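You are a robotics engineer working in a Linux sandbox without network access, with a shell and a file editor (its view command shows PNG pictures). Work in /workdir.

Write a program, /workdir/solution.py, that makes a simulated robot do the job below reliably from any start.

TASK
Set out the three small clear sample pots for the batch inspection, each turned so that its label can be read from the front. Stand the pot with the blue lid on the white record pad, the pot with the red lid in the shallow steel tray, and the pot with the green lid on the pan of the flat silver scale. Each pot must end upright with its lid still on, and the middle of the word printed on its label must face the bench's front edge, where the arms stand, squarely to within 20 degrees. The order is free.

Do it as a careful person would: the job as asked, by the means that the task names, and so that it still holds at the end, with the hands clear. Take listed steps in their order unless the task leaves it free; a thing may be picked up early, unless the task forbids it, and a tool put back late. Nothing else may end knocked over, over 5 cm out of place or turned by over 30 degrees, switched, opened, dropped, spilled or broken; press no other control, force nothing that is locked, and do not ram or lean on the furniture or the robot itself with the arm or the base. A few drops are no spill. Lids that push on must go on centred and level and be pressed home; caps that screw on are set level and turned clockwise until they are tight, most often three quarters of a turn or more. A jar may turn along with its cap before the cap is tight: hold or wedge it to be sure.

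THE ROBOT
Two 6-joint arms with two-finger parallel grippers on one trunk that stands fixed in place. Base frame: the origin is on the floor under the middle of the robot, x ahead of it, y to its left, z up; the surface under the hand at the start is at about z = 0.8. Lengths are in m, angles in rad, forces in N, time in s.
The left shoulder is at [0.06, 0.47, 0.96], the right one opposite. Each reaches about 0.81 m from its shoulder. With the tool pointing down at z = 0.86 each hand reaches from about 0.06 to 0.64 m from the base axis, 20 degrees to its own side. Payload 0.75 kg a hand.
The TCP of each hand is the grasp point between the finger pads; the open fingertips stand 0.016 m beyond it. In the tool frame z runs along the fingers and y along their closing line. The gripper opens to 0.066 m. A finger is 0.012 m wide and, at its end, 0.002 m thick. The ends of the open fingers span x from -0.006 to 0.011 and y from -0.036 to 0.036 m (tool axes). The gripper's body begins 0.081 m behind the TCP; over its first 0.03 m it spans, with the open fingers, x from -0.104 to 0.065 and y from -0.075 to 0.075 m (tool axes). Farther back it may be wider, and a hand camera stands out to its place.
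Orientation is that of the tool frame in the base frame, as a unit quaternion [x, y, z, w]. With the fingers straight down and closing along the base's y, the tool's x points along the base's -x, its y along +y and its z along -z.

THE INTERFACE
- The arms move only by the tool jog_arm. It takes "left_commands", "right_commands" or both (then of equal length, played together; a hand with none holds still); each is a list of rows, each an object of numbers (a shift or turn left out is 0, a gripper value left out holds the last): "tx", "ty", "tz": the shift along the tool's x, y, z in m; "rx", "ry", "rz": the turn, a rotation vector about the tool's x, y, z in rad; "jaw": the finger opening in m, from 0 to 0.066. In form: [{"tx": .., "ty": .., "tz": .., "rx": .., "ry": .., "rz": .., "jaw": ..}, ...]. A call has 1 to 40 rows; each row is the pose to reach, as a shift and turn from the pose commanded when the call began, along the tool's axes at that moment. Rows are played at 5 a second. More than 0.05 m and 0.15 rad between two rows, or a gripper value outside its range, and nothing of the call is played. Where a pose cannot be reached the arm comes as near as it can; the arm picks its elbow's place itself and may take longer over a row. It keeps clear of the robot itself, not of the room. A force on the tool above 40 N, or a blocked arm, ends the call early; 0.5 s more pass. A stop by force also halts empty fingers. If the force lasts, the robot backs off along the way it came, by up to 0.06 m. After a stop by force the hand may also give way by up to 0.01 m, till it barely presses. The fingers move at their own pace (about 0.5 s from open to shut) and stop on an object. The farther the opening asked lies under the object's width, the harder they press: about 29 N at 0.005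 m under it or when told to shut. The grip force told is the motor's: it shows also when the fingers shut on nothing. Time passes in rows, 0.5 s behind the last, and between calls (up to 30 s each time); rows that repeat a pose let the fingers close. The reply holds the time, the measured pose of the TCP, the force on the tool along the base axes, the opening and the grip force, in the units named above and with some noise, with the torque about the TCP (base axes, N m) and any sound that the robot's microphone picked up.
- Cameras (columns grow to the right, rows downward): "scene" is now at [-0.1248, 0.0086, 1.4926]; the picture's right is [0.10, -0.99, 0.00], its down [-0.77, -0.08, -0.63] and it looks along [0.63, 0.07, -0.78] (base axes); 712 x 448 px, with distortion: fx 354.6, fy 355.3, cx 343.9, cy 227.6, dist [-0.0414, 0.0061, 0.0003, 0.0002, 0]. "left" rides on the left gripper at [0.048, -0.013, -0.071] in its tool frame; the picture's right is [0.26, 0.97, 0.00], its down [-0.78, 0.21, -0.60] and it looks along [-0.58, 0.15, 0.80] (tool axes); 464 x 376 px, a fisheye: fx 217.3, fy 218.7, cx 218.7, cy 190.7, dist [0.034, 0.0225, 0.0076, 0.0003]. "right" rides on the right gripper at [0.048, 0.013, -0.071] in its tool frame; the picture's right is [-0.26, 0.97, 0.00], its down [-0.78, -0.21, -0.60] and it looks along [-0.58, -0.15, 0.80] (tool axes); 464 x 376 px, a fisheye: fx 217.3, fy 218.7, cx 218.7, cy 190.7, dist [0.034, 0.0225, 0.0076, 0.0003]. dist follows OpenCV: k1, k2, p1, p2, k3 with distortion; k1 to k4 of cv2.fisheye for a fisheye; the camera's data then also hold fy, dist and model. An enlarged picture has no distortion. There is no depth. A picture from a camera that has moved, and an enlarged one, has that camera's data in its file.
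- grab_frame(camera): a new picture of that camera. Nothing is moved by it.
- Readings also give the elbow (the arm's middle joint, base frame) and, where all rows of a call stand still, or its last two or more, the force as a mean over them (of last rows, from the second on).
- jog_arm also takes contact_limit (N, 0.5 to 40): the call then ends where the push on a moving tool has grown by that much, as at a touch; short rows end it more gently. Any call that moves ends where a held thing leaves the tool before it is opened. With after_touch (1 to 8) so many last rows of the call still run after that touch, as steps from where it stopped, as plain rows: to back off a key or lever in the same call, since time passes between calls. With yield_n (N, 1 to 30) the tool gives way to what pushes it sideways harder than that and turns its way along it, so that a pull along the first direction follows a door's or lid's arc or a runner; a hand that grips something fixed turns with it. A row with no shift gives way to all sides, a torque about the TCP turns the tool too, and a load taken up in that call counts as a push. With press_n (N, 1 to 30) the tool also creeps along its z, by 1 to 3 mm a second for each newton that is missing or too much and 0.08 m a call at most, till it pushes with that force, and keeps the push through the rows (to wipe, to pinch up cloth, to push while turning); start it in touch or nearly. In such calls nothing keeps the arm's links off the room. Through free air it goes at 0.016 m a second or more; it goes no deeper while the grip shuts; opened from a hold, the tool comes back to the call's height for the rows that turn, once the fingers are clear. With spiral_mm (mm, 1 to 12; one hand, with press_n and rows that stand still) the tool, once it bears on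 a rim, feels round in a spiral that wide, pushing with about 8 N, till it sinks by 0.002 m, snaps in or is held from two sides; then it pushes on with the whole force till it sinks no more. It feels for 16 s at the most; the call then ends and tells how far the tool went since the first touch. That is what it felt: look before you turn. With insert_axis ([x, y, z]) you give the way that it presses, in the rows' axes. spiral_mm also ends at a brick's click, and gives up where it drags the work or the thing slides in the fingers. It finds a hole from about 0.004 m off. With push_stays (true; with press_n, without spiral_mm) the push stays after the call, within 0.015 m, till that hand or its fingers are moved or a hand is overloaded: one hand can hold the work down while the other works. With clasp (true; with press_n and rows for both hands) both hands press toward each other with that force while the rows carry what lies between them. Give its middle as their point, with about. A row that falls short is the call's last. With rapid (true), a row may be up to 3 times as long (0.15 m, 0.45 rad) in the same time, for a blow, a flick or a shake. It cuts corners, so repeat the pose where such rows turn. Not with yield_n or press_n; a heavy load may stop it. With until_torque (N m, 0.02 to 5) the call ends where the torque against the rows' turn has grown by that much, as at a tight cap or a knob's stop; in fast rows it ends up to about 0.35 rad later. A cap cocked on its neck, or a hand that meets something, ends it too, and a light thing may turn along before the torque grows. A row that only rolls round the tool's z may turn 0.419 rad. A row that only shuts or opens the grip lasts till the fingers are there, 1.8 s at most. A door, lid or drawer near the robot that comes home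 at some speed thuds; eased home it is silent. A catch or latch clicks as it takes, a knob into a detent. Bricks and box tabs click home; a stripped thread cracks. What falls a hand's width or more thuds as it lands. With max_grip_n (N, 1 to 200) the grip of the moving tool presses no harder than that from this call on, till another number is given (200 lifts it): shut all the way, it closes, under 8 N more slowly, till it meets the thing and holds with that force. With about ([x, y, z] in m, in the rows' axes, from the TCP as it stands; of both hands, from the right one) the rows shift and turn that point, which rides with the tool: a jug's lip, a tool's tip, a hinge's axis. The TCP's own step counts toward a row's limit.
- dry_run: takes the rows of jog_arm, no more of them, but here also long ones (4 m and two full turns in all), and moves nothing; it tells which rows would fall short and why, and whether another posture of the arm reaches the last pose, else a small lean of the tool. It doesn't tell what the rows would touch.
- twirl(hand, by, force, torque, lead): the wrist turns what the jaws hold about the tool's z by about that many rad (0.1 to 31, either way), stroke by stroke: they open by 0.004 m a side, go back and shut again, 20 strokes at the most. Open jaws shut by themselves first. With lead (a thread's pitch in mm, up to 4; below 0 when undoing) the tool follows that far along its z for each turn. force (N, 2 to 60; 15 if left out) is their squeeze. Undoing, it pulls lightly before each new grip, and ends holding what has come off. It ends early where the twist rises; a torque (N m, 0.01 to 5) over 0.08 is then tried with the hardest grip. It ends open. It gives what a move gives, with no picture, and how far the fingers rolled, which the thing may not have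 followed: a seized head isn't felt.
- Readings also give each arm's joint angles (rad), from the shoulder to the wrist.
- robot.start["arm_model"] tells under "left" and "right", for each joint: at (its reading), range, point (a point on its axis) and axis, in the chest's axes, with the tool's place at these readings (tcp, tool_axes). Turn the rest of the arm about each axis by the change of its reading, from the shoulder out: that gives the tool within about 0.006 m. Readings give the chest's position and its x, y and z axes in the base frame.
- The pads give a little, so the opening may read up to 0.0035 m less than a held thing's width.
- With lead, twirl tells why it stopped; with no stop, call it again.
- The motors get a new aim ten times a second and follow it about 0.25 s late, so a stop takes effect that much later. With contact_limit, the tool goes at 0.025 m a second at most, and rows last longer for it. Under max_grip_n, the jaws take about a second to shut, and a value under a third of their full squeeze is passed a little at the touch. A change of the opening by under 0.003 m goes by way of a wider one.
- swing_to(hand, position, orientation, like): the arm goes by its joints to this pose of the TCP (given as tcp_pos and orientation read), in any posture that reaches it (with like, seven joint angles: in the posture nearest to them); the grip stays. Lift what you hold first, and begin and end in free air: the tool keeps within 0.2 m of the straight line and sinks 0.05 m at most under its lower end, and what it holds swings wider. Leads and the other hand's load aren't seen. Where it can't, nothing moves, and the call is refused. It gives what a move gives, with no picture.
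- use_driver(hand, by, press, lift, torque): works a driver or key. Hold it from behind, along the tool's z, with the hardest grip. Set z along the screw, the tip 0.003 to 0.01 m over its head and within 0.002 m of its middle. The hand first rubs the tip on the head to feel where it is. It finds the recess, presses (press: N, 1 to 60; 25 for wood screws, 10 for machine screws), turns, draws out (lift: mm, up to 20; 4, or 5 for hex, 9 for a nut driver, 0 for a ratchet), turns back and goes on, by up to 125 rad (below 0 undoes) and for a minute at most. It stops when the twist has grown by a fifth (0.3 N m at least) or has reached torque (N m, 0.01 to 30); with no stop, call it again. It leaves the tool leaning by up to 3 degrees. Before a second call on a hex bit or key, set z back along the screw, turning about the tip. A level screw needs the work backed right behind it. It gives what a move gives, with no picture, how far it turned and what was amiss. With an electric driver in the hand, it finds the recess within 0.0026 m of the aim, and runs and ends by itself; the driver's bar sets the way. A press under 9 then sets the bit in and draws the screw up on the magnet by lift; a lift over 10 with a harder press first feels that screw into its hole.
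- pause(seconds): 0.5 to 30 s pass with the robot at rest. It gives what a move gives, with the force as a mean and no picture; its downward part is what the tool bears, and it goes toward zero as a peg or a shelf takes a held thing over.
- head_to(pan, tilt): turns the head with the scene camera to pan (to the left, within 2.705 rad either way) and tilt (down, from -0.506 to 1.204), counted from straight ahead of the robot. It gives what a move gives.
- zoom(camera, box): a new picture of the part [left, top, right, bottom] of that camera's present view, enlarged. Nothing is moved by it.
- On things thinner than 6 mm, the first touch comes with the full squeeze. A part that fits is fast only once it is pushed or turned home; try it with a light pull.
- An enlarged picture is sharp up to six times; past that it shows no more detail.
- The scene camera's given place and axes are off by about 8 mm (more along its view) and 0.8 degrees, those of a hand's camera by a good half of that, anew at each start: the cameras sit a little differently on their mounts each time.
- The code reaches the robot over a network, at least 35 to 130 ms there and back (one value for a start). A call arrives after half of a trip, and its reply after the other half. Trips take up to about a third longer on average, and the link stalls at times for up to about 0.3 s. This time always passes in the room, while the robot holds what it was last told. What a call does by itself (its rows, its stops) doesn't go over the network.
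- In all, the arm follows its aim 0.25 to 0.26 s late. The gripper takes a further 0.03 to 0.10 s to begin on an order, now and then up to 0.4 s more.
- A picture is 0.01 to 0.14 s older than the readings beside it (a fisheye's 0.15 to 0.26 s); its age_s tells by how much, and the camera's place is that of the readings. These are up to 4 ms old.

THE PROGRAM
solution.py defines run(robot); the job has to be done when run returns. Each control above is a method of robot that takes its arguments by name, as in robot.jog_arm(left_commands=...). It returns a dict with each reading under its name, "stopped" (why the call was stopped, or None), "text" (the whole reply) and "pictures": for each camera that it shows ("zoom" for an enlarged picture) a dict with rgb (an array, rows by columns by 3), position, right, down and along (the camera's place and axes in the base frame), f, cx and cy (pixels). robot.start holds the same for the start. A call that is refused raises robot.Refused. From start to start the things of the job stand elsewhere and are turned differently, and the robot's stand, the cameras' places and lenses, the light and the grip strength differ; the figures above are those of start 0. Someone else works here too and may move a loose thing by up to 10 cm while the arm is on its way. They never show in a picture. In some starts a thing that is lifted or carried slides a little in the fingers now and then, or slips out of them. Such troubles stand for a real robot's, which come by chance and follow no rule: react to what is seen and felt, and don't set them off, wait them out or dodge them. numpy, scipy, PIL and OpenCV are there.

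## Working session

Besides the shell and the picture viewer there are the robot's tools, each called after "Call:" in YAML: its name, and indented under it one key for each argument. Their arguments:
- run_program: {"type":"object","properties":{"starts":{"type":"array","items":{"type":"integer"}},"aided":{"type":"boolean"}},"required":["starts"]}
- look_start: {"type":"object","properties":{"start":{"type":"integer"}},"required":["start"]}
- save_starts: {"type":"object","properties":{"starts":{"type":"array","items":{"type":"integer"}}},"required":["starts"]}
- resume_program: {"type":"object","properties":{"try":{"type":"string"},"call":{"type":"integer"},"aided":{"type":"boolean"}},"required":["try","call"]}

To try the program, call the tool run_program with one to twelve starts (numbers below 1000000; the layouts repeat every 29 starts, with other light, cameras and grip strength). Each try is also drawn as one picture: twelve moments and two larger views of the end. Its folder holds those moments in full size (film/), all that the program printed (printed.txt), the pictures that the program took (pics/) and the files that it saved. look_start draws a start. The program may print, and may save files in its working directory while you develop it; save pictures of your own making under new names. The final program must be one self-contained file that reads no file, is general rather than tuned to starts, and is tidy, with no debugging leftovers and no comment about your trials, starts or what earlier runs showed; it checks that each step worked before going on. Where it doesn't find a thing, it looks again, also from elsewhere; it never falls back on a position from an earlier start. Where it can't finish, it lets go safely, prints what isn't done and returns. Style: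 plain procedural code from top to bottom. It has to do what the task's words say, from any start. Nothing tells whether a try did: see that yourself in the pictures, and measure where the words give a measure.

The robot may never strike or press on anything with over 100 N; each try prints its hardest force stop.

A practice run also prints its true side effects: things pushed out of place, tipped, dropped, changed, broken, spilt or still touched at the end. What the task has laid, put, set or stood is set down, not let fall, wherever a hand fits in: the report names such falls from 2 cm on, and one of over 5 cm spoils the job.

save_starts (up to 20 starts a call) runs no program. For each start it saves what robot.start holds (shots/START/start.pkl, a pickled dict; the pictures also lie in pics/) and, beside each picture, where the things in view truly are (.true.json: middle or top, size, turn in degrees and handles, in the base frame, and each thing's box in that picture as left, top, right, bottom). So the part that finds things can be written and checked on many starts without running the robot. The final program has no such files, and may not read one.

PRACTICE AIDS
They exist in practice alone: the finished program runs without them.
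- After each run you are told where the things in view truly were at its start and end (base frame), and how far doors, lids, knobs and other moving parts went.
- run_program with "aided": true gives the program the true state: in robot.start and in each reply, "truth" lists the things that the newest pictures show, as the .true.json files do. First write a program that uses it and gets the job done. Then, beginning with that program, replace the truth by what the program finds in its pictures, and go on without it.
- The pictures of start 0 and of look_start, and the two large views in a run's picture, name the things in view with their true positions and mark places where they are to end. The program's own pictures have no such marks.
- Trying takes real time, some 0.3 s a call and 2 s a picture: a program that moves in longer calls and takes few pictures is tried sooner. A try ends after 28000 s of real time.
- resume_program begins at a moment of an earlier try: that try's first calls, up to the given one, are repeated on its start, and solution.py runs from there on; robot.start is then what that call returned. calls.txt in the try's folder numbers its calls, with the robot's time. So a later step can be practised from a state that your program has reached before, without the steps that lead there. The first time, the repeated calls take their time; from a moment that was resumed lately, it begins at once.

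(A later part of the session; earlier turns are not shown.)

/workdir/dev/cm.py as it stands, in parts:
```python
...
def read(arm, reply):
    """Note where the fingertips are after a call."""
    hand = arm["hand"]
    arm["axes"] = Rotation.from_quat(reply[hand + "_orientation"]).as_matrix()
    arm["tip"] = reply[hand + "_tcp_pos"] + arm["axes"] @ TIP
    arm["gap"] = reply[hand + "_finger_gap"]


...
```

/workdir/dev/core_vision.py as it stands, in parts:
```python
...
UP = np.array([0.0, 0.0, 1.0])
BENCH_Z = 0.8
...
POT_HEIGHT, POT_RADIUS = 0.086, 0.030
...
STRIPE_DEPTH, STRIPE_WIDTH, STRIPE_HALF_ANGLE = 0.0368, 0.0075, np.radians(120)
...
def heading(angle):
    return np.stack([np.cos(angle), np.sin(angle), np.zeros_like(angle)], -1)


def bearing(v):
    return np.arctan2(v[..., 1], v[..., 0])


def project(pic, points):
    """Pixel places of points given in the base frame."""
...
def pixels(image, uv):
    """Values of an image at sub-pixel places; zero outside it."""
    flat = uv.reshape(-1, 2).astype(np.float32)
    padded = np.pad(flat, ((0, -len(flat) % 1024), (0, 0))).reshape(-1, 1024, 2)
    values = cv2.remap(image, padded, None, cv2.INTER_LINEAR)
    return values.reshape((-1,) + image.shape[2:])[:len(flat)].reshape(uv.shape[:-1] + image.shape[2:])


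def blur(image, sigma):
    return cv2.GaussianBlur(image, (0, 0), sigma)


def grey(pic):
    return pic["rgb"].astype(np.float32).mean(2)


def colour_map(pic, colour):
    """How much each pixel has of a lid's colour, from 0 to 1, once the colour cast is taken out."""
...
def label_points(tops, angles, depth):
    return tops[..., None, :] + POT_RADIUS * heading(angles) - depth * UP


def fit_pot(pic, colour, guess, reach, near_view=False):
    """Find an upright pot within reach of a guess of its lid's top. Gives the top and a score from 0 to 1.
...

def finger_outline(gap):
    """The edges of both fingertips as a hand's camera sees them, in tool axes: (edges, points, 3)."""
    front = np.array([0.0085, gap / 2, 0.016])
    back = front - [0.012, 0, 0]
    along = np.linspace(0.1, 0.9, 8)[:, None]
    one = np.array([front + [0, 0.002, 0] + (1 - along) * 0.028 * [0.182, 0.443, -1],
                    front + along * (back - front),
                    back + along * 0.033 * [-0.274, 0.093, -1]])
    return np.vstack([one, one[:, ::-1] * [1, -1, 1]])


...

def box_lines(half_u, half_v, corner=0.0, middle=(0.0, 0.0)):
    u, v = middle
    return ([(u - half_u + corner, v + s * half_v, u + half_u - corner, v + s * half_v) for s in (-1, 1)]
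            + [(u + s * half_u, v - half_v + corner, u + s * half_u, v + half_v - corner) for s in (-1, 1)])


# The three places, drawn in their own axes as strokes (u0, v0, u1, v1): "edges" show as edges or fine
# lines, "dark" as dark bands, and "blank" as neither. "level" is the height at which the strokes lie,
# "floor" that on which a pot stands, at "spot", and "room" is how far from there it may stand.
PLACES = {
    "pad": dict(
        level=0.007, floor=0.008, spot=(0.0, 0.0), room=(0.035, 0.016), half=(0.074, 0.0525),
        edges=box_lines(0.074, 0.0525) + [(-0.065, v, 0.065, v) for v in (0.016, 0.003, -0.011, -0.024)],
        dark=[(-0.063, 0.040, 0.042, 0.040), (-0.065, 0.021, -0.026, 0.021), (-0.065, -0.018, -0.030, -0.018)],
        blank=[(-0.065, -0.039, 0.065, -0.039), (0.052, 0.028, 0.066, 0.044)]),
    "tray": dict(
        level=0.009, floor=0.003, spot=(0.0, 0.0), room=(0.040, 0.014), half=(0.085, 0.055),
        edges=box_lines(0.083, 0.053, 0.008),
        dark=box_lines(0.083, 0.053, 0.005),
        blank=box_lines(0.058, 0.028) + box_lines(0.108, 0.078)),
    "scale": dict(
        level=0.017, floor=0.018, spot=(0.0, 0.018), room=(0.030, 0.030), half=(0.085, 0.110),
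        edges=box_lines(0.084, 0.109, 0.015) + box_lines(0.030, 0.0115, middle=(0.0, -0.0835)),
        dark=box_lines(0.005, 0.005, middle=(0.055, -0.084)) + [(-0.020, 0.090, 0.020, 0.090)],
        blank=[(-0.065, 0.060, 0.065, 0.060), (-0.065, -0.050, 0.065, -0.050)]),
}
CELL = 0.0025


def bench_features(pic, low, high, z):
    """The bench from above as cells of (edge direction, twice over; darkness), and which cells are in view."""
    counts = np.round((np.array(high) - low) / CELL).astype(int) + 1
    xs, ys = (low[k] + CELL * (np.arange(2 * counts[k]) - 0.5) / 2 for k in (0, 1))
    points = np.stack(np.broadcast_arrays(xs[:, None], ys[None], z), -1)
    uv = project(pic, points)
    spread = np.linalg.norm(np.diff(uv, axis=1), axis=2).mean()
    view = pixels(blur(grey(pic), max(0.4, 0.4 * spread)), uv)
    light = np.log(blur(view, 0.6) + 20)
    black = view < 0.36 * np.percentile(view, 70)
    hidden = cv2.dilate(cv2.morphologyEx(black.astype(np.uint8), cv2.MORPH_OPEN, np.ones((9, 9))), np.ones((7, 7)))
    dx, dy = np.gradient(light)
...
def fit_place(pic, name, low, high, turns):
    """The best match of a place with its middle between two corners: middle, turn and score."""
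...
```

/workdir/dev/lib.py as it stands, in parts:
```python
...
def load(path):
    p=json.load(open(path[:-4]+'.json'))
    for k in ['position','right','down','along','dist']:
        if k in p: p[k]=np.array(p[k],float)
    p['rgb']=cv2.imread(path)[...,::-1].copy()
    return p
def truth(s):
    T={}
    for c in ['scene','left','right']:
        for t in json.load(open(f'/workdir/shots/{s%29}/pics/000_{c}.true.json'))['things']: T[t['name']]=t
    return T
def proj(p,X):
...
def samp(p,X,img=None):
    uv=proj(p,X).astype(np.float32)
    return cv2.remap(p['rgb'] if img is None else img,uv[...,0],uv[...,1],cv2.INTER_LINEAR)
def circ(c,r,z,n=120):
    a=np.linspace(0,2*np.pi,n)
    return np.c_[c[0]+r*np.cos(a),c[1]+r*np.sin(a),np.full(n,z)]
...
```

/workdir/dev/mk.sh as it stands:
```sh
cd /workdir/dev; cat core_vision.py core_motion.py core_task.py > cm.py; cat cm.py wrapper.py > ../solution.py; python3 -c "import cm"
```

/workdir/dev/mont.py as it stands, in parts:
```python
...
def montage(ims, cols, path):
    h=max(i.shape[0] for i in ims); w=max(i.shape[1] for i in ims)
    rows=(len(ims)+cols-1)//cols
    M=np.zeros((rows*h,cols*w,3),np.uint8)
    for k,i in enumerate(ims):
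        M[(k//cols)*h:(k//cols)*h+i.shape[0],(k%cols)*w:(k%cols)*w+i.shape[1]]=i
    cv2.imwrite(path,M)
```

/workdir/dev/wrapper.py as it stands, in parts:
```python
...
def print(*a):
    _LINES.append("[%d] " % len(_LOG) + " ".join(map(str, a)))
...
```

View /workdir/start0/pics/000_scene.png

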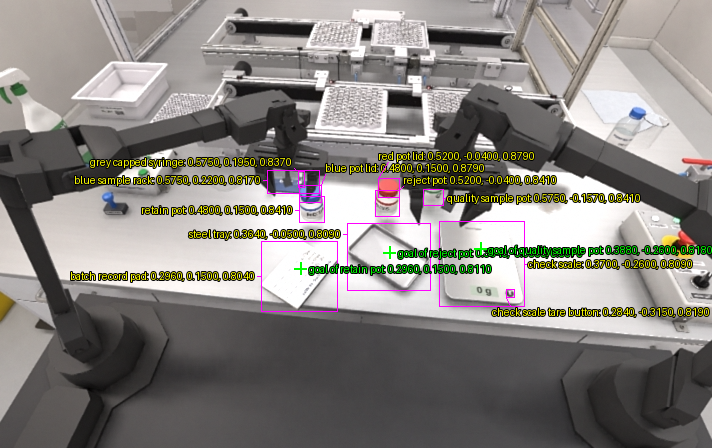

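```bash
cd /workdir/dev; cat mont.py; python3 - <<'E'
from lib import *
ims=[]
for s in (1,3,9,11,14,25):
    z=sorted(glob.glob(f'../runs/007_start{s}/pics/*_zoom.png'))
    ims.append(load(z[0])['rgb'])
montage(ims,2,'m1.png')
E
```

```text
import cv2, numpy as np, sys
def montage(ims, cols, path):
    h=max(i.shape[0] for i in ims); w=max(i.shape[1] for i in ims)
    rows=(len(ims)+cols-1)//cols
    M=np.zeros((rows*h,cols*w,3),np.uint8)
    for k,i in enumerate(ims):
        M[(k//cols)*h:(k//cols)*h+i.shape[0],(k%cols)*w:(k%cols)*w+i.shape[1]]=i
    cv2.imwrite(path,M)
```

View /workdir/dev/m1.png

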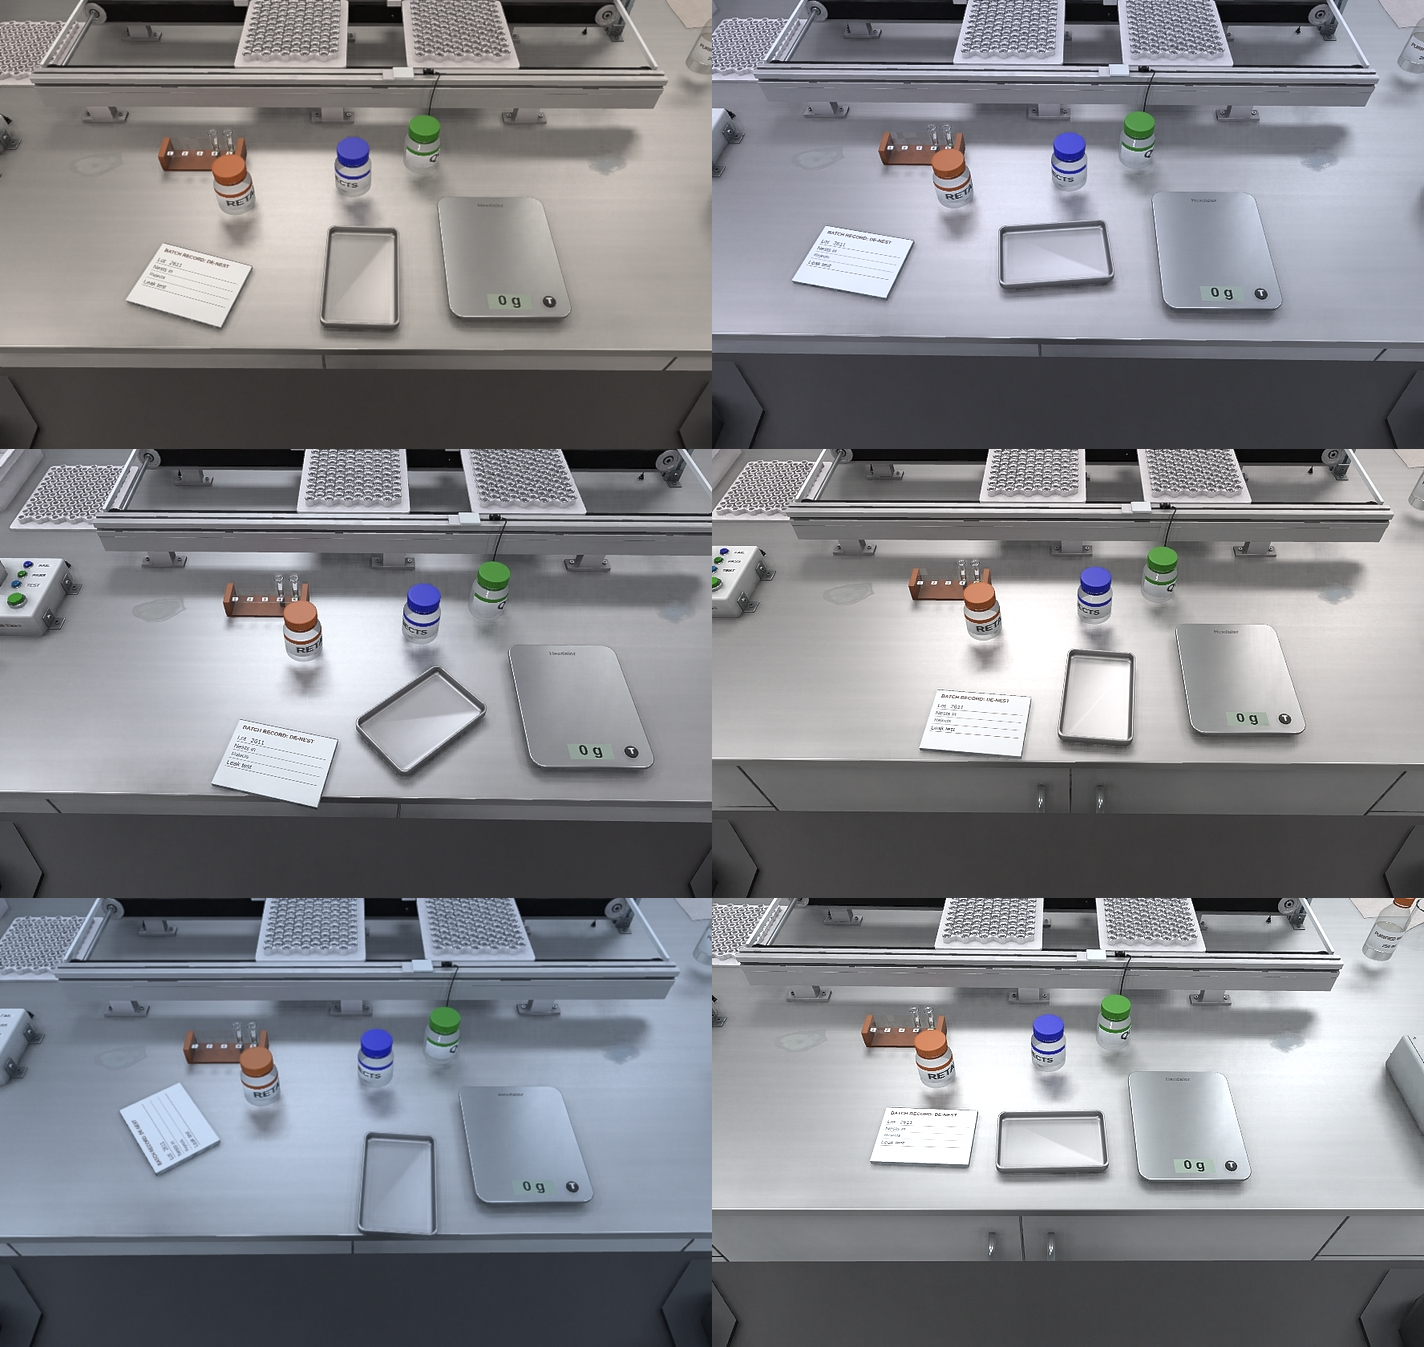

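```bash
cd /workdir/dev; sed -i 's/cv2.imwrite(path,M)/cv2.imwrite(path,M[...,::-1])/' mont.py; cat > t_place2.py <<'E'
from lib import *
import core_vision as C, time
np.set_printoptions(precision=1,suppress=True,linewidth=170)
N={'pad':'batch record pad','tray':'steel tray','scale':'check scale'}
for s in (1,2,3,6,9,11,12,14,20,25):
  z=sorted(glob.glob(f'../runs/007_start{s}/pics/*_zoom.png'))
  for k in (0,-1):
    p=load(z[k]); T=truth(s); out=[]; t=time.time()
    for n in N:
        c,a,sc=C.fit_place(p,n,np.array([.2,-.45]),np.array([.6,.45]),np.radians(np.arange(0,360 if n!='tray' else 180,4)))
        e=(c-T[N[n]]['centre'][:2])*1000; da=(np.degrees(a)-T[N[n]]['yaw']+90)%(180 if n=='tray' else 360)-90
        out.append('%s %5.0f %5.0f %4.0f  %.2f %s'%(n,*e,da,sc,'BAD' if np.hypot(*e)>40 else '   '))
    print('%2d'%s,k,' | '.join(out),'%.1f'%(time.time()-t))
E
python3 t_place2.py
```

```text
 1 0 pad    -4    -2   -1  0.53     | tray    -6    -1   -2  0.80     | scale    -7    -3   -2  0.53     6.3
 1 -1 pad    -2    -2   -1  0.39     | tray    -6    -1   -2  0.69     | scale   -55   173   -2  0.48 BAD 5.8
 2 0 pad     4     4    1  0.48     | tray     6     5   -1  0.81     | scale     8    10    2  0.57     5.6
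 2 -1 pad     7     2    1  0.42     | tray     6     5   -1  0.66     | scale     8    10    2  0.52     6.3
 3 0 pad    13   -11    1  0.49     | tray     8    -7    0  0.82     | scale     5    -5   -2  0.57     7.2
 3 -1 pad    13    -8    1  0.41     | tray     8    -7    0  0.68     | scale     5    -5   -2  0.49     6.5
 6 0 pad    -6    -5    2  0.54     | tray    -7    -4   -1  0.83     | scale    -5    -3    2  0.57     5.7
 6 -1 pad    -6    -5    2  0.45     | tray    -7    -4   -1  0.66     | scale    -5    -3    2  0.54     5.5
 9 0 pad    -2    -7   -1  0.47     | tray    -5   -13   -2  0.81     | scale    -7   -18   -2  0.48     5.4
 9 -1 pad    -2    -7   -1  0.37     | tray    -7   -13   -2  0.65     | scale    -7   -18   -2  0.45     5.9
11 0 pad    -1    -5   -1  0.47     | tray    -3    -3    1  0.79     | scale    -5     0    2  0.58     5.4
11 -1 pad    -1    -5   -1  0.40     | tray    -1    -5    1  0.62     | scale    -5     0    2  0.54     5.1
12 0 pad   -19     5   -2  0.39     | tray   -22     6    2  0.78     | scale   -22    10    2  0.58     6.1
12 -1 pad   -19     5    2  0.40     | tray   -22     6    2  0.64     | scale   -22    10    2  0.55     6.5
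14 0 pad     9     7    1  0.61     | tray    11     7    1  0.69     | scale    13    10    2  0.56     5.4
14 -1 pad     9     7    1  0.37     | tray    14     7    1  0.60     | scale    13    10    2  0.51     5.9
20 0 pad    14   -14    0  0.58     | tray    17   -12    1  0.72     | scale    15   -10    2  0.54     6.5
20 -1 pad    14   -14    0  0.45     | tray    17   -12    1  0.59     | scale    15   -13   -2  0.50     6.6
25 0 pad    -1    22    0  0.43     | tray    -1    25    1  0.80     | scale    -3    30    2  0.59     6.1
25 -1 pad    -1    22    0  0.45     | tray    -1    25    1  0.65     | scale    -3    30    2  0.53     6.1
```

```bash
cd /workdir/dev; python3 - <<'E'
from lib import *
ims=[]
for s in (1,2,3,6,9,11,12,14,20,25):
    z=sorted(glob.glob(f'../runs/007_start{s}/pics/*_zoom.png'))
    for k in (3,8,13):
        ims.append(cv2.resize(load(z[k])['rgb'],None,fx=.42,fy=.42,interpolation=cv2.INTER_AREA))
montage(ims,6,'m1.png')
E
```

```text
(no output)
```

View /workdir/dev/m1.png

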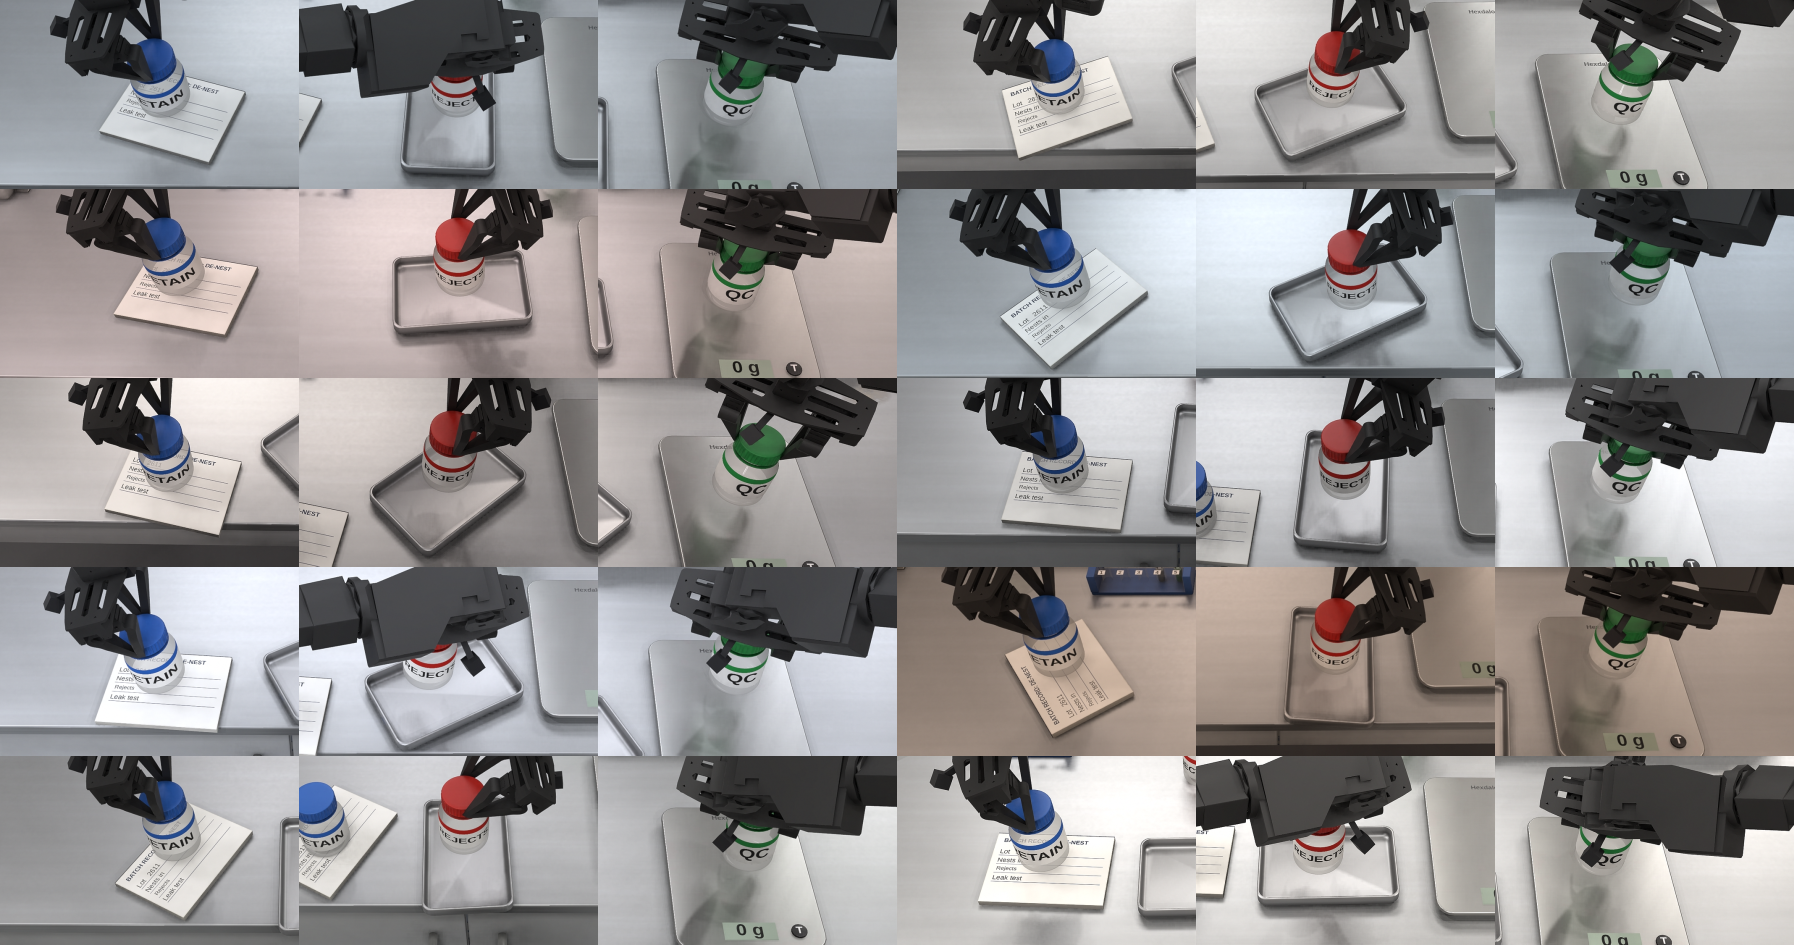

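```bash
cd /workdir/dev; python3 - <<'E'
from lib import *
z=sorted(glob.glob(f'../runs/007_start6/pics/*_zoom.png'))
import core_vision as C
ims=[]
for k,col,top in ((1,'blue',[0.5216,0.1443,0.886]),(6,'red',[0.5621,-0.0447,0.886])):
    p=load(z[k]); top=np.array(top)
    # side view rectification: plane through the axis, facing the camera
    b=C.bearing(p['position']-top); side=C.heading(b+np.pi/2)
    im=p['rgb'].copy()
    for d,r in ((0,.0253),(.015,.0253),(.0195,.0253),(.025,.027),(.030,.030),(.086,.030)):
        uv=proj(p,circ(top,r,top[2]-d,60))
        for q in uv: cv2.circle(im,tuple(int(v) for v in q),1,(255,255,0),-1)
    ims.append(im[:,130:580]); ims.append(p['rgb'][:,130:580])
montage(ims,4,'m1.png')
log=pickle.load(open('../runs/007_start6/log.pkl','rb'))
for i,(n,kw,r) in enumerate(log[:26]):
    print(i+1,n,r.get('t'),[t['name'] for t in r.get('truth') or []][:5], list(r['pictures']))
E
```

```text
1 swing_to 1.6 ['retain pot', 'batch record pad', 'reject pot', 'steel tray', 'quality sample pot'] []
2 jog_arm 2.9 ['retain pot', 'batch record pad', 'reject pot', 'steel tray', 'quality sample pot'] []
3 swing_to 4.7 ['retain pot', 'batch record pad', 'reject pot', 'steel tray', 'quality sample pot'] []
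4 head_to 5.9 ['retain pot', 'batch record pad', 'reject pot', 'steel tray', 'quality sample pot'] []
5 grab_frame None ['retain pot', 'batch record pad', 'reject pot', 'steel tray', 'quality sample pot'] ['scene']
6 zoom None ['retain pot', 'batch record pad', 'reject pot', 'steel tray', 'quality sample pot'] ['zoom']
7 zoom None ['retain pot', 'batch record pad', 'reject pot', 'steel tray', 'quality sample pot'] ['zoom']
8 zoom None ['retain pot', 'batch record pad', 'reject pot', 'steel tray', 'quality sample pot'] ['zoom']
9 swing_to 9.1 ['retain pot', 'batch record pad', 'reject pot', 'steel tray', 'quality sample pot'] []
10 jog_arm 11.5 ['retain pot', 'batch record pad', 'reject pot', 'steel tray', 'quality sample pot'] []
11 grab_frame None ['retain pot', 'batch record pad', 'reject pot', 'steel tray', 'quality sample pot'] ['left']
12 jog_arm 13.6 ['retain pot', 'batch record pad', 'reject pot', 'steel tray', 'quality sample pot'] []
13 grab_frame None ['retain pot', 'batch record pad', 'reject pot', 'steel tray', 'quality sample pot'] ['left']
14 jog_arm 15.3 ['retain pot', 'batch record pad', 'reject pot', 'steel tray', 'quality sample pot'] []
15 grab_frame None ['retain pot', 'batch record pad', 'reject pot', 'steel tray', 'quality sample pot'] ['left']
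16 jog_arm 16.8 ['retain pot', 'batch record pad', 'reject pot', 'steel tray', 'quality sample pot'] []
17 grab_frame None ['retain pot', 'batch record pad', 'reject pot', 'steel tray', 'quality sample pot'] ['left']
18 jog_arm 19.0 ['retain pot', 'batch record pad', 'reject pot', 'steel tray', 'quality sample pot'] []
19 grab_frame None ['retain pot', 'batch record pad', 'reject pot', 'steel tray', 'quality sample pot'] ['left']
20 jog_arm 21.0 ['retain pot', 'batch record pad', 'reject pot', 'steel tray', 'quality sample pot'] []
21 grab_frame None ['retain pot', 'batch record pad', 'reject pot', 'steel tray', 'quality sample pot'] ['left']
22 jog_arm 25.7 ['retain pot', 'batch record pad', 'reject pot', 'steel tray', 'quality sample pot'] []
23 grab_frame None ['retain pot', 'batch record pad', 'reject pot', 'steel tray', 'quality sample pot'] ['left']
24 zoom None ['retain pot', 'batch record pad', 'reject pot', 'steel tray', 'quality sample pot'] ['zoom']
25 jog_arm 27.5 ['retain pot', 'batch record pad', 'reject pot', 'steel tray', 'quality sample pot'] []
26 jog_arm 28.6 ['retain pot', 'batch record pad', 'reject pot', 'steel tray', 'quality sample pot'] []
```

View /workdir/dev/m1.png

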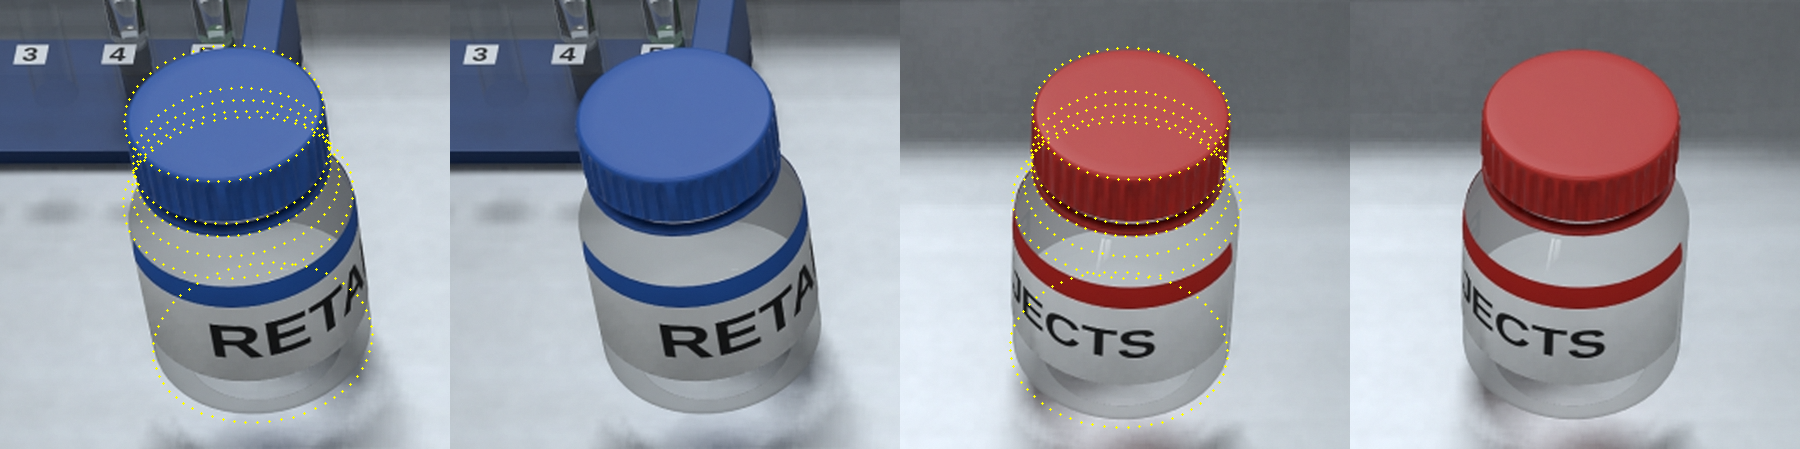

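```bash
cd /workdir/dev; cp core_vision.py old_vision.py; python3 - <<'E'
s=open('core_vision.py').read()
i=s.index('def box_lines')
head=s[:i]
head=head.replace('''def finger_outline(gap):''','''def fit_stripe(pic, colour, guess, reach):
    """Find a pot whose lid is hidden by the coloured stripe on its label. Gives its top and a score from 0 to 1."""
    tint = colour_map(pic, colour)
    angles = bearing(pic["position"] - guess) + np.radians(np.linspace(-80, 80, 41))

    def score(tops, step):
        half = STRIPE_WIDTH / 2
        above, upper, lower, below = (pixels(tint, project(pic, label_points(tops, angles, STRIPE_DEPTH + d)))
                                      for d in (-half - 0.002, -half + 0.002, half - 0.002, half + 0.002))
        return ((1 - above) * upper * lower * (1 - below)).mean(1)

    span = np.arange(-reach, reach + 1e-6, 0.0015)
    tops = guess + np.stack(np.meshgrid(span, span, 0), -1).reshape(-1, 3)
    values = score(tops, 0)
    return tops[values >= 0.95 * values.max()].mean(0), float(values.max())


def finger_outline(gap):''')
tail='''def box_lines(half_u, half_v, corner=0.0, middle=(0.0, 0.0)):
    u, v = middle
    return ([(u - half_u + corner, v + s * half_v, u + half_u - corner, v + s * half_v) for s in (-1, 1)]
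            + [(u + s * half_u, v - half_v + corner, u + s * half_u, v + half_v - corner) for s in (-1, 1)])


# The three places, drawn in their own axes as strokes (u0, v0, u1, v1): "edges" show as edges or fine
# lines, "dark" as dark bands, and "blank" as neither. "level" is the height at which the strokes lie,
# "floor" that on which a pot stands, at "spot", and "room" is how far from there it may stand.
PLACES = {
    "tray": dict(
        level=0.009, floor=0.003, spot=(0.0, 0.0), room=(0.040, 0.014), half=(0.085, 0.055), least=0.4,
        edges=box_lines(0.083, 0.053, 0.008),
        dark=box_lines(0.083, 0.053, 0.005),
        blank=box_lines(0.058, 0.028) + box_lines(0.108, 0.078)),
    "scale": dict(
        level=0.017, floor=0.018, spot=(0.0, 0.018), room=(0.030, 0.030), half=(0.085, 0.110), least=0.3,
        edges=box_lines(0.084, 0.109, 0.015) + box_lines(0.030, 0.0115, middle=(0.0, -0.0835)),
        dark=box_lines(0.005, 0.005, middle=(0.055, -0.084)) + [(-0.020, 0.090, 0.020, 0.090)],
        blank=box_lines(0.062, 0.060, middle=(0.0, 0.008))),
    "pad": dict(
        level=0.007, floor=0.008, spot=(0.0, 0.0), room=(0.035, 0.016), half=(0.074, 0.0525), least=0.25,
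        edges=box_lines(0.074, 0.0525) + [(-0.065, v, 0.065, v) for v in (0.016, 0.003, -0.011, -0.024)],
        dark=[(-0.063, 0.040, 0.042, 0.040), (-0.065, 0.021, -0.026, 0.021), (-0.065, -0.018, -0.030, -0.018)],
        blank=[(-0.065, -0.039, 0.065, -0.039), (0.052, 0.028, 0.066, 0.044)] + box_lines(0.092, 0.070)),
}
CELL = 0.0025
EDGE_BLANK = 0.4


def own_axes(turn):
    """The two level axes of a thing that is turned so, as rows."""
    return heading(turn + np.array([0, np.pi / 2]))[:, :2]


def covered(pic, solids):
    """The picture with these solids, each given by its corner points, painted black."""
    rgb = np.array(pic["rgb"])
    for points in solids:
        cv2.fillConvexPoly(rgb, cv2.convexHull(np.clip(project(pic, points), -9999, 9999).astype(np.int32)), (0, 0, 0))
    return dict(pic, rgb=rgb)


def pot_solid(top):
    ring = top + POT_RADIUS * heading(np.linspace(0, 2 * np.pi, 16))
    return np.vstack([ring, ring - POT_HEIGHT * UP])


def place_solid(name, middle, turn):
    corners = middle + np.array([[1, 1], [1, -1], [-1, -1], [-1, 1]]) * PLACES[name]["half"] @ own_axes(turn)
    return np.c_[corners, np.full(4, BENCH_Z + PLACES[name]["level"])]


def bench_features(pic, low, high, z):
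    """The bench from above as cells of (edge direction, twice over; darkness; edge strength), and which are in view."""
    counts = np.round((np.array(high) - low) / CELL).astype(int) + 1
    xs, ys = (low[k] + CELL * (np.arange(2 * counts[k]) - 0.5) / 2 for k in (0, 1))
    points = np.stack(np.broadcast_arrays(xs[:, None], ys[None], z), -1)
    uv = project(pic, points)
    spread = np.linalg.norm(np.diff(uv, axis=1), axis=2).mean()
    view = pixels(blur(grey(pic), max(0.4, 0.4 * spread)), uv)
    light = np.log(blur(view, 0.6) + 20)
    black = view < 0.36 * np.percentile(view[view > 0], 70)
    hidden = cv2.dilate(cv2.morphologyEx(black.astype(np.uint8), cv2.MORPH_OPEN, np.ones((9, 9))), np.ones((7, 7)))
    dx, dy = np.gradient(light)
    strength = 1 / (dx * dx + dy * dy + 0.015 ** 2)
    dark = np.tanh(4 * cv2.morphologyEx(light, cv2.MORPH_BLACKHAT, cv2.getStructuringElement(cv2.MORPH_ELLIPSE, (25, 25))))
    seen = (1 - hidden).astype(np.float32)
    layers = np.dstack([(dx * dx - dy * dy) * strength, 2 * dx * dy * strength, dark, (dx * dx + dy * dy) * strength])
    layers, seen = (blur(cv2.resize(image.astype(np.float32), tuple(counts[::-1]), interpolation=cv2.INTER_AREA), 0.7)
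                    for image in (layers * seen[..., None], seen))
    return layers, seen


def place_template(place, turn, radius):
    """What bench_features should show of a place that is turned so, and how much each cell counts."""
    template = np.zeros((2 * radius + 1, 2 * radius + 1, 5), np.float32)
    for kind in ("edges", "dark", "blank"):
        for stroke in place[kind]:
            a, b = np.reshape(stroke, (2, 2)) @ own_axes(turn) / CELL + radius
            normal = 2 * (bearing(b - a) + np.pi / 2)
            value = {"edges": [np.cos(normal), np.sin(normal), 0, 0, 1], "dark": [0, 0, 1, 0, 1],
                     "blank": [0, 0, -0.5, -EDGE_BLANK, 0]}[kind]
            cells = np.round(np.linspace(a, b, int(np.linalg.norm(b - a)) + 1)).astype(int)
            np.add.at(template, tuple(cells.T), value)
    template /= template[..., 4].sum()
    return np.ascontiguousarray(template[..., :4]), np.ascontiguousarray(template[..., 4])


def fit_place(pic, name, low, high, full=False):
    """The best match of a place with its middle between two corners: middle, turn and score."""
    place = PLACES[name]
    radius = int(0.14 / CELL)
    features, seen = bench_features(pic, low - radius * CELL, high + radius * CELL, BENCH_Z + place["level"])
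    best = (low, 0.0, -1.0)
    allm = -1
    for turn in np.radians(np.arange(0, 360, 3)):
        template, weight = place_template(place, turn, radius)
        match = cv2.matchTemplate(features, template, cv2.TM_CCORR)
        match /= np.sqrt(np.maximum(cv2.matchTemplate(seen, weight, cv2.TM_CCORR), 0.4))
        allm = np.maximum(allm, match)
        if match.max() > best[2]:
            best = (low + CELL * np.array(np.unravel_index(match.argmax(), match.shape)), turn, float(match.max()))
    if full:
        i, j = np.indices(allm.shape)
        far = np.hypot(low[0] + i * CELL - best[0][0], low[1] + j * CELL - best[0][1]) > 0.025
        return best + (float(allm[far].max()),)
    return best
'''
open('core_vision.py','w').write(head+tail)
E
cat > t_place2.py <<'E'
from lib import *
import core_vision as C, time
cv2.setNumThreads(1)
from multiprocessing import Pool
N={'tray':'steel tray','scale':'check scale','pad':'batch record pad'}
def one(a):
    s,k=a
    z=sorted(glob.glob(f'../runs/007_start{s}/pics/*_zoom.png'))
    p=load(z[k]); T=truth(s); out=[]; t=time.time()
    solids=[]
    for col in C.CHANNEL:
        top,sc=C.fit_pot(p,col,np.array([.45,0,.886]),.3); solids.append(C.pot_solid(top))
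    for n in N:
        c,a,sc,sec=C.fit_place(C.covered(p,solids),n,np.array([.2,-.45]),np.array([.6,.45]),True)
        solids.append(C.place_solid(n,c,a))
        e=(c-T[N[n]]['centre'][:2])*1000; da=(np.degrees(a)-T[N[n]]['yaw']+90)%(180 if n=='tray' else 360)-90
        out.append('%s %4.0f %4.0f %4.0f  %.2f/%.2f %s'%(n,*e,da,sc,sec,'BAD' if np.hypot(*e)>40 else '   '))
    return '%2d %2d '%(s,k)+' | '.join(out)+'%.1f'%(time.time()-t)
if __name__=='__main__':
    with Pool(2) as P:
        for l in P.imap(one,[(s,k) for k in (0,-1) for s in (1,2,3,6,9,11,12,14,20,25)]): print(l)
E
python3 t_place2.py
```

```text
 1  0 tray   -6   -1   -1  0.74/0.40     | scale   -7   -3    0  0.58/0.38     | pad   -4   -2   -1  0.50/0.32    10.6
 2  0 tray    6    5    1  0.76/0.35     | scale    8   10    0  0.56/0.38     | pad    4    4    0  0.42/0.31    10.8
 3  0 tray    6   -7    0  0.74/0.45     | scale    5   -5    0  0.58/0.39     | pad   13   -8   -1  0.46/0.30    11.6
 6  0 tray   -7   -4    0  0.76/0.39     | scale   -5   -3    0  0.59/0.41     | pad   -6   -5    0  0.52/0.32    11.2
 9  0 tray   -7  -13   -1  0.76/0.36     | scale   -7  -18    0  0.52/0.36     | pad   -2   -7    1  0.40/0.33    11.8
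11  0 tray   -3   -3   -1  0.72/0.35     | scale   -5    0    0  0.56/0.41     | pad   -1   -5   -1  0.39/0.30    10.8
12  0 tray  -22    6   -1  0.72/0.36     | scale  -22   10    0  0.54/0.34     | pad  -19    5    1  0.34/0.31    14.8
14  0 tray   11    7    2  0.65/0.41     | scale   13   13    0  0.56/0.37     | pad    9    7    1  0.57/0.30    13.5
20  0 tray   17  -12    0  0.67/0.37     | scale   15  -10    0  0.59/0.40     | pad   14  -14    1  0.53/0.31    11.6
25  0 tray   -4   25   -1  0.74/0.40     | scale   -3   30    3  0.52/0.36     | pad   -1   22   -1  0.38/0.29    11.3
 1 -1 tray   -6   -1   -1  0.68/0.45     | scale   -7   -3    0  0.55/0.39     | pad   -4   -2    2  0.37/0.32    11.8
 2 -1 tray    6    5    1  0.65/0.37     | scale    8   10    0  0.54/0.41     | pad    4    2    0  0.37/0.30    13.1
 3 -1 tray    8   -7    0  0.67/0.34     | scale    5   -5    0  0.55/0.39     | pad   13  -11   -1  0.38/0.30    12.2
 6 -1 tray   -7   -4    0  0.67/0.36     | scale   -5   -3    0  0.57/0.41     | pad   -6   -5    0  0.38/0.31    12.9
 9 -1 tray   -7  -13   -1  0.66/0.39     | scale   -7  -18    0  0.49/0.36     | pad   -2   -7    1  0.33/0.33    10.8
11 -1 tray   -3   -3   -1  0.63/0.36     | scale   -5    0    0  0.55/0.42     | pad   -1   -5   -1  0.30/0.29    10.4
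12 -1 tray  -22    8   -1  0.59/0.35     | scale  -22   10    0  0.54/0.37     | pad  -19    5    1  0.35/0.30    10.3
14 -1 tray   11    7    2  0.56/0.45     | scale   13   13    0  0.55/0.40     | pad    9    7    1  0.43/0.30    11.0
20 -1 tray   17  -12    0  0.59/0.36     | scale   15  -10    0  0.59/0.42     | pad   14  -14    1  0.41/0.31    12.2
25 -1 tray   -4   25   -1  0.67/0.35     | scale   -3   30    3  0.49/0.34     | pad   -1   22   -1  0.38/0.28    11.0
```

```bash
cd /workdir/dev; python3 - <<'E'
from lib import *
import core_vision as C
ims=[]
for s in (12,11,9):
    z=sorted(glob.glob(f'../runs/007_start{s}/pics/*_zoom.png'))
    p=load(z[0]); T=truth(s); c=np.array(T['batch record pad']['centre'][:2])
    low,high=c-.16,c+.16
    f,seen=C.bench_features(p,low,high,.807)
    xs,ys=np.linspace(low[0],high[0],387),np.linspace(low[1],high[1],387)
    v=samp(p,np.stack(np.broadcast_arrays(xs[:,None],ys[None],.807),-1))
    ims.append(v[::-1,::-1])
    g=np.dstack([f[...,0]*.5+.5,f[...,1]*.5+.5,f[...,3]*0+.5]); ims.append(cv2.resize((g*255).astype(np.uint8),(387,387),interpolation=cv2.INTER_NEAREST)[::-1,::-1])
    ims.append(cv2.resize((np.dstack([f[...,2]]*3)*255).astype(np.uint8),(387,387),interpolation=cv2.INTER_NEAREST)[::-1,::-1])
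    q=load(z[2]); ims.append(samp(q,np.stack(np.broadcast_arrays(xs[:,None],ys[None],.807),-1))[::-1,::-1])
montage(ims,4,'m1.png')
E
```

```text
(no output)
```

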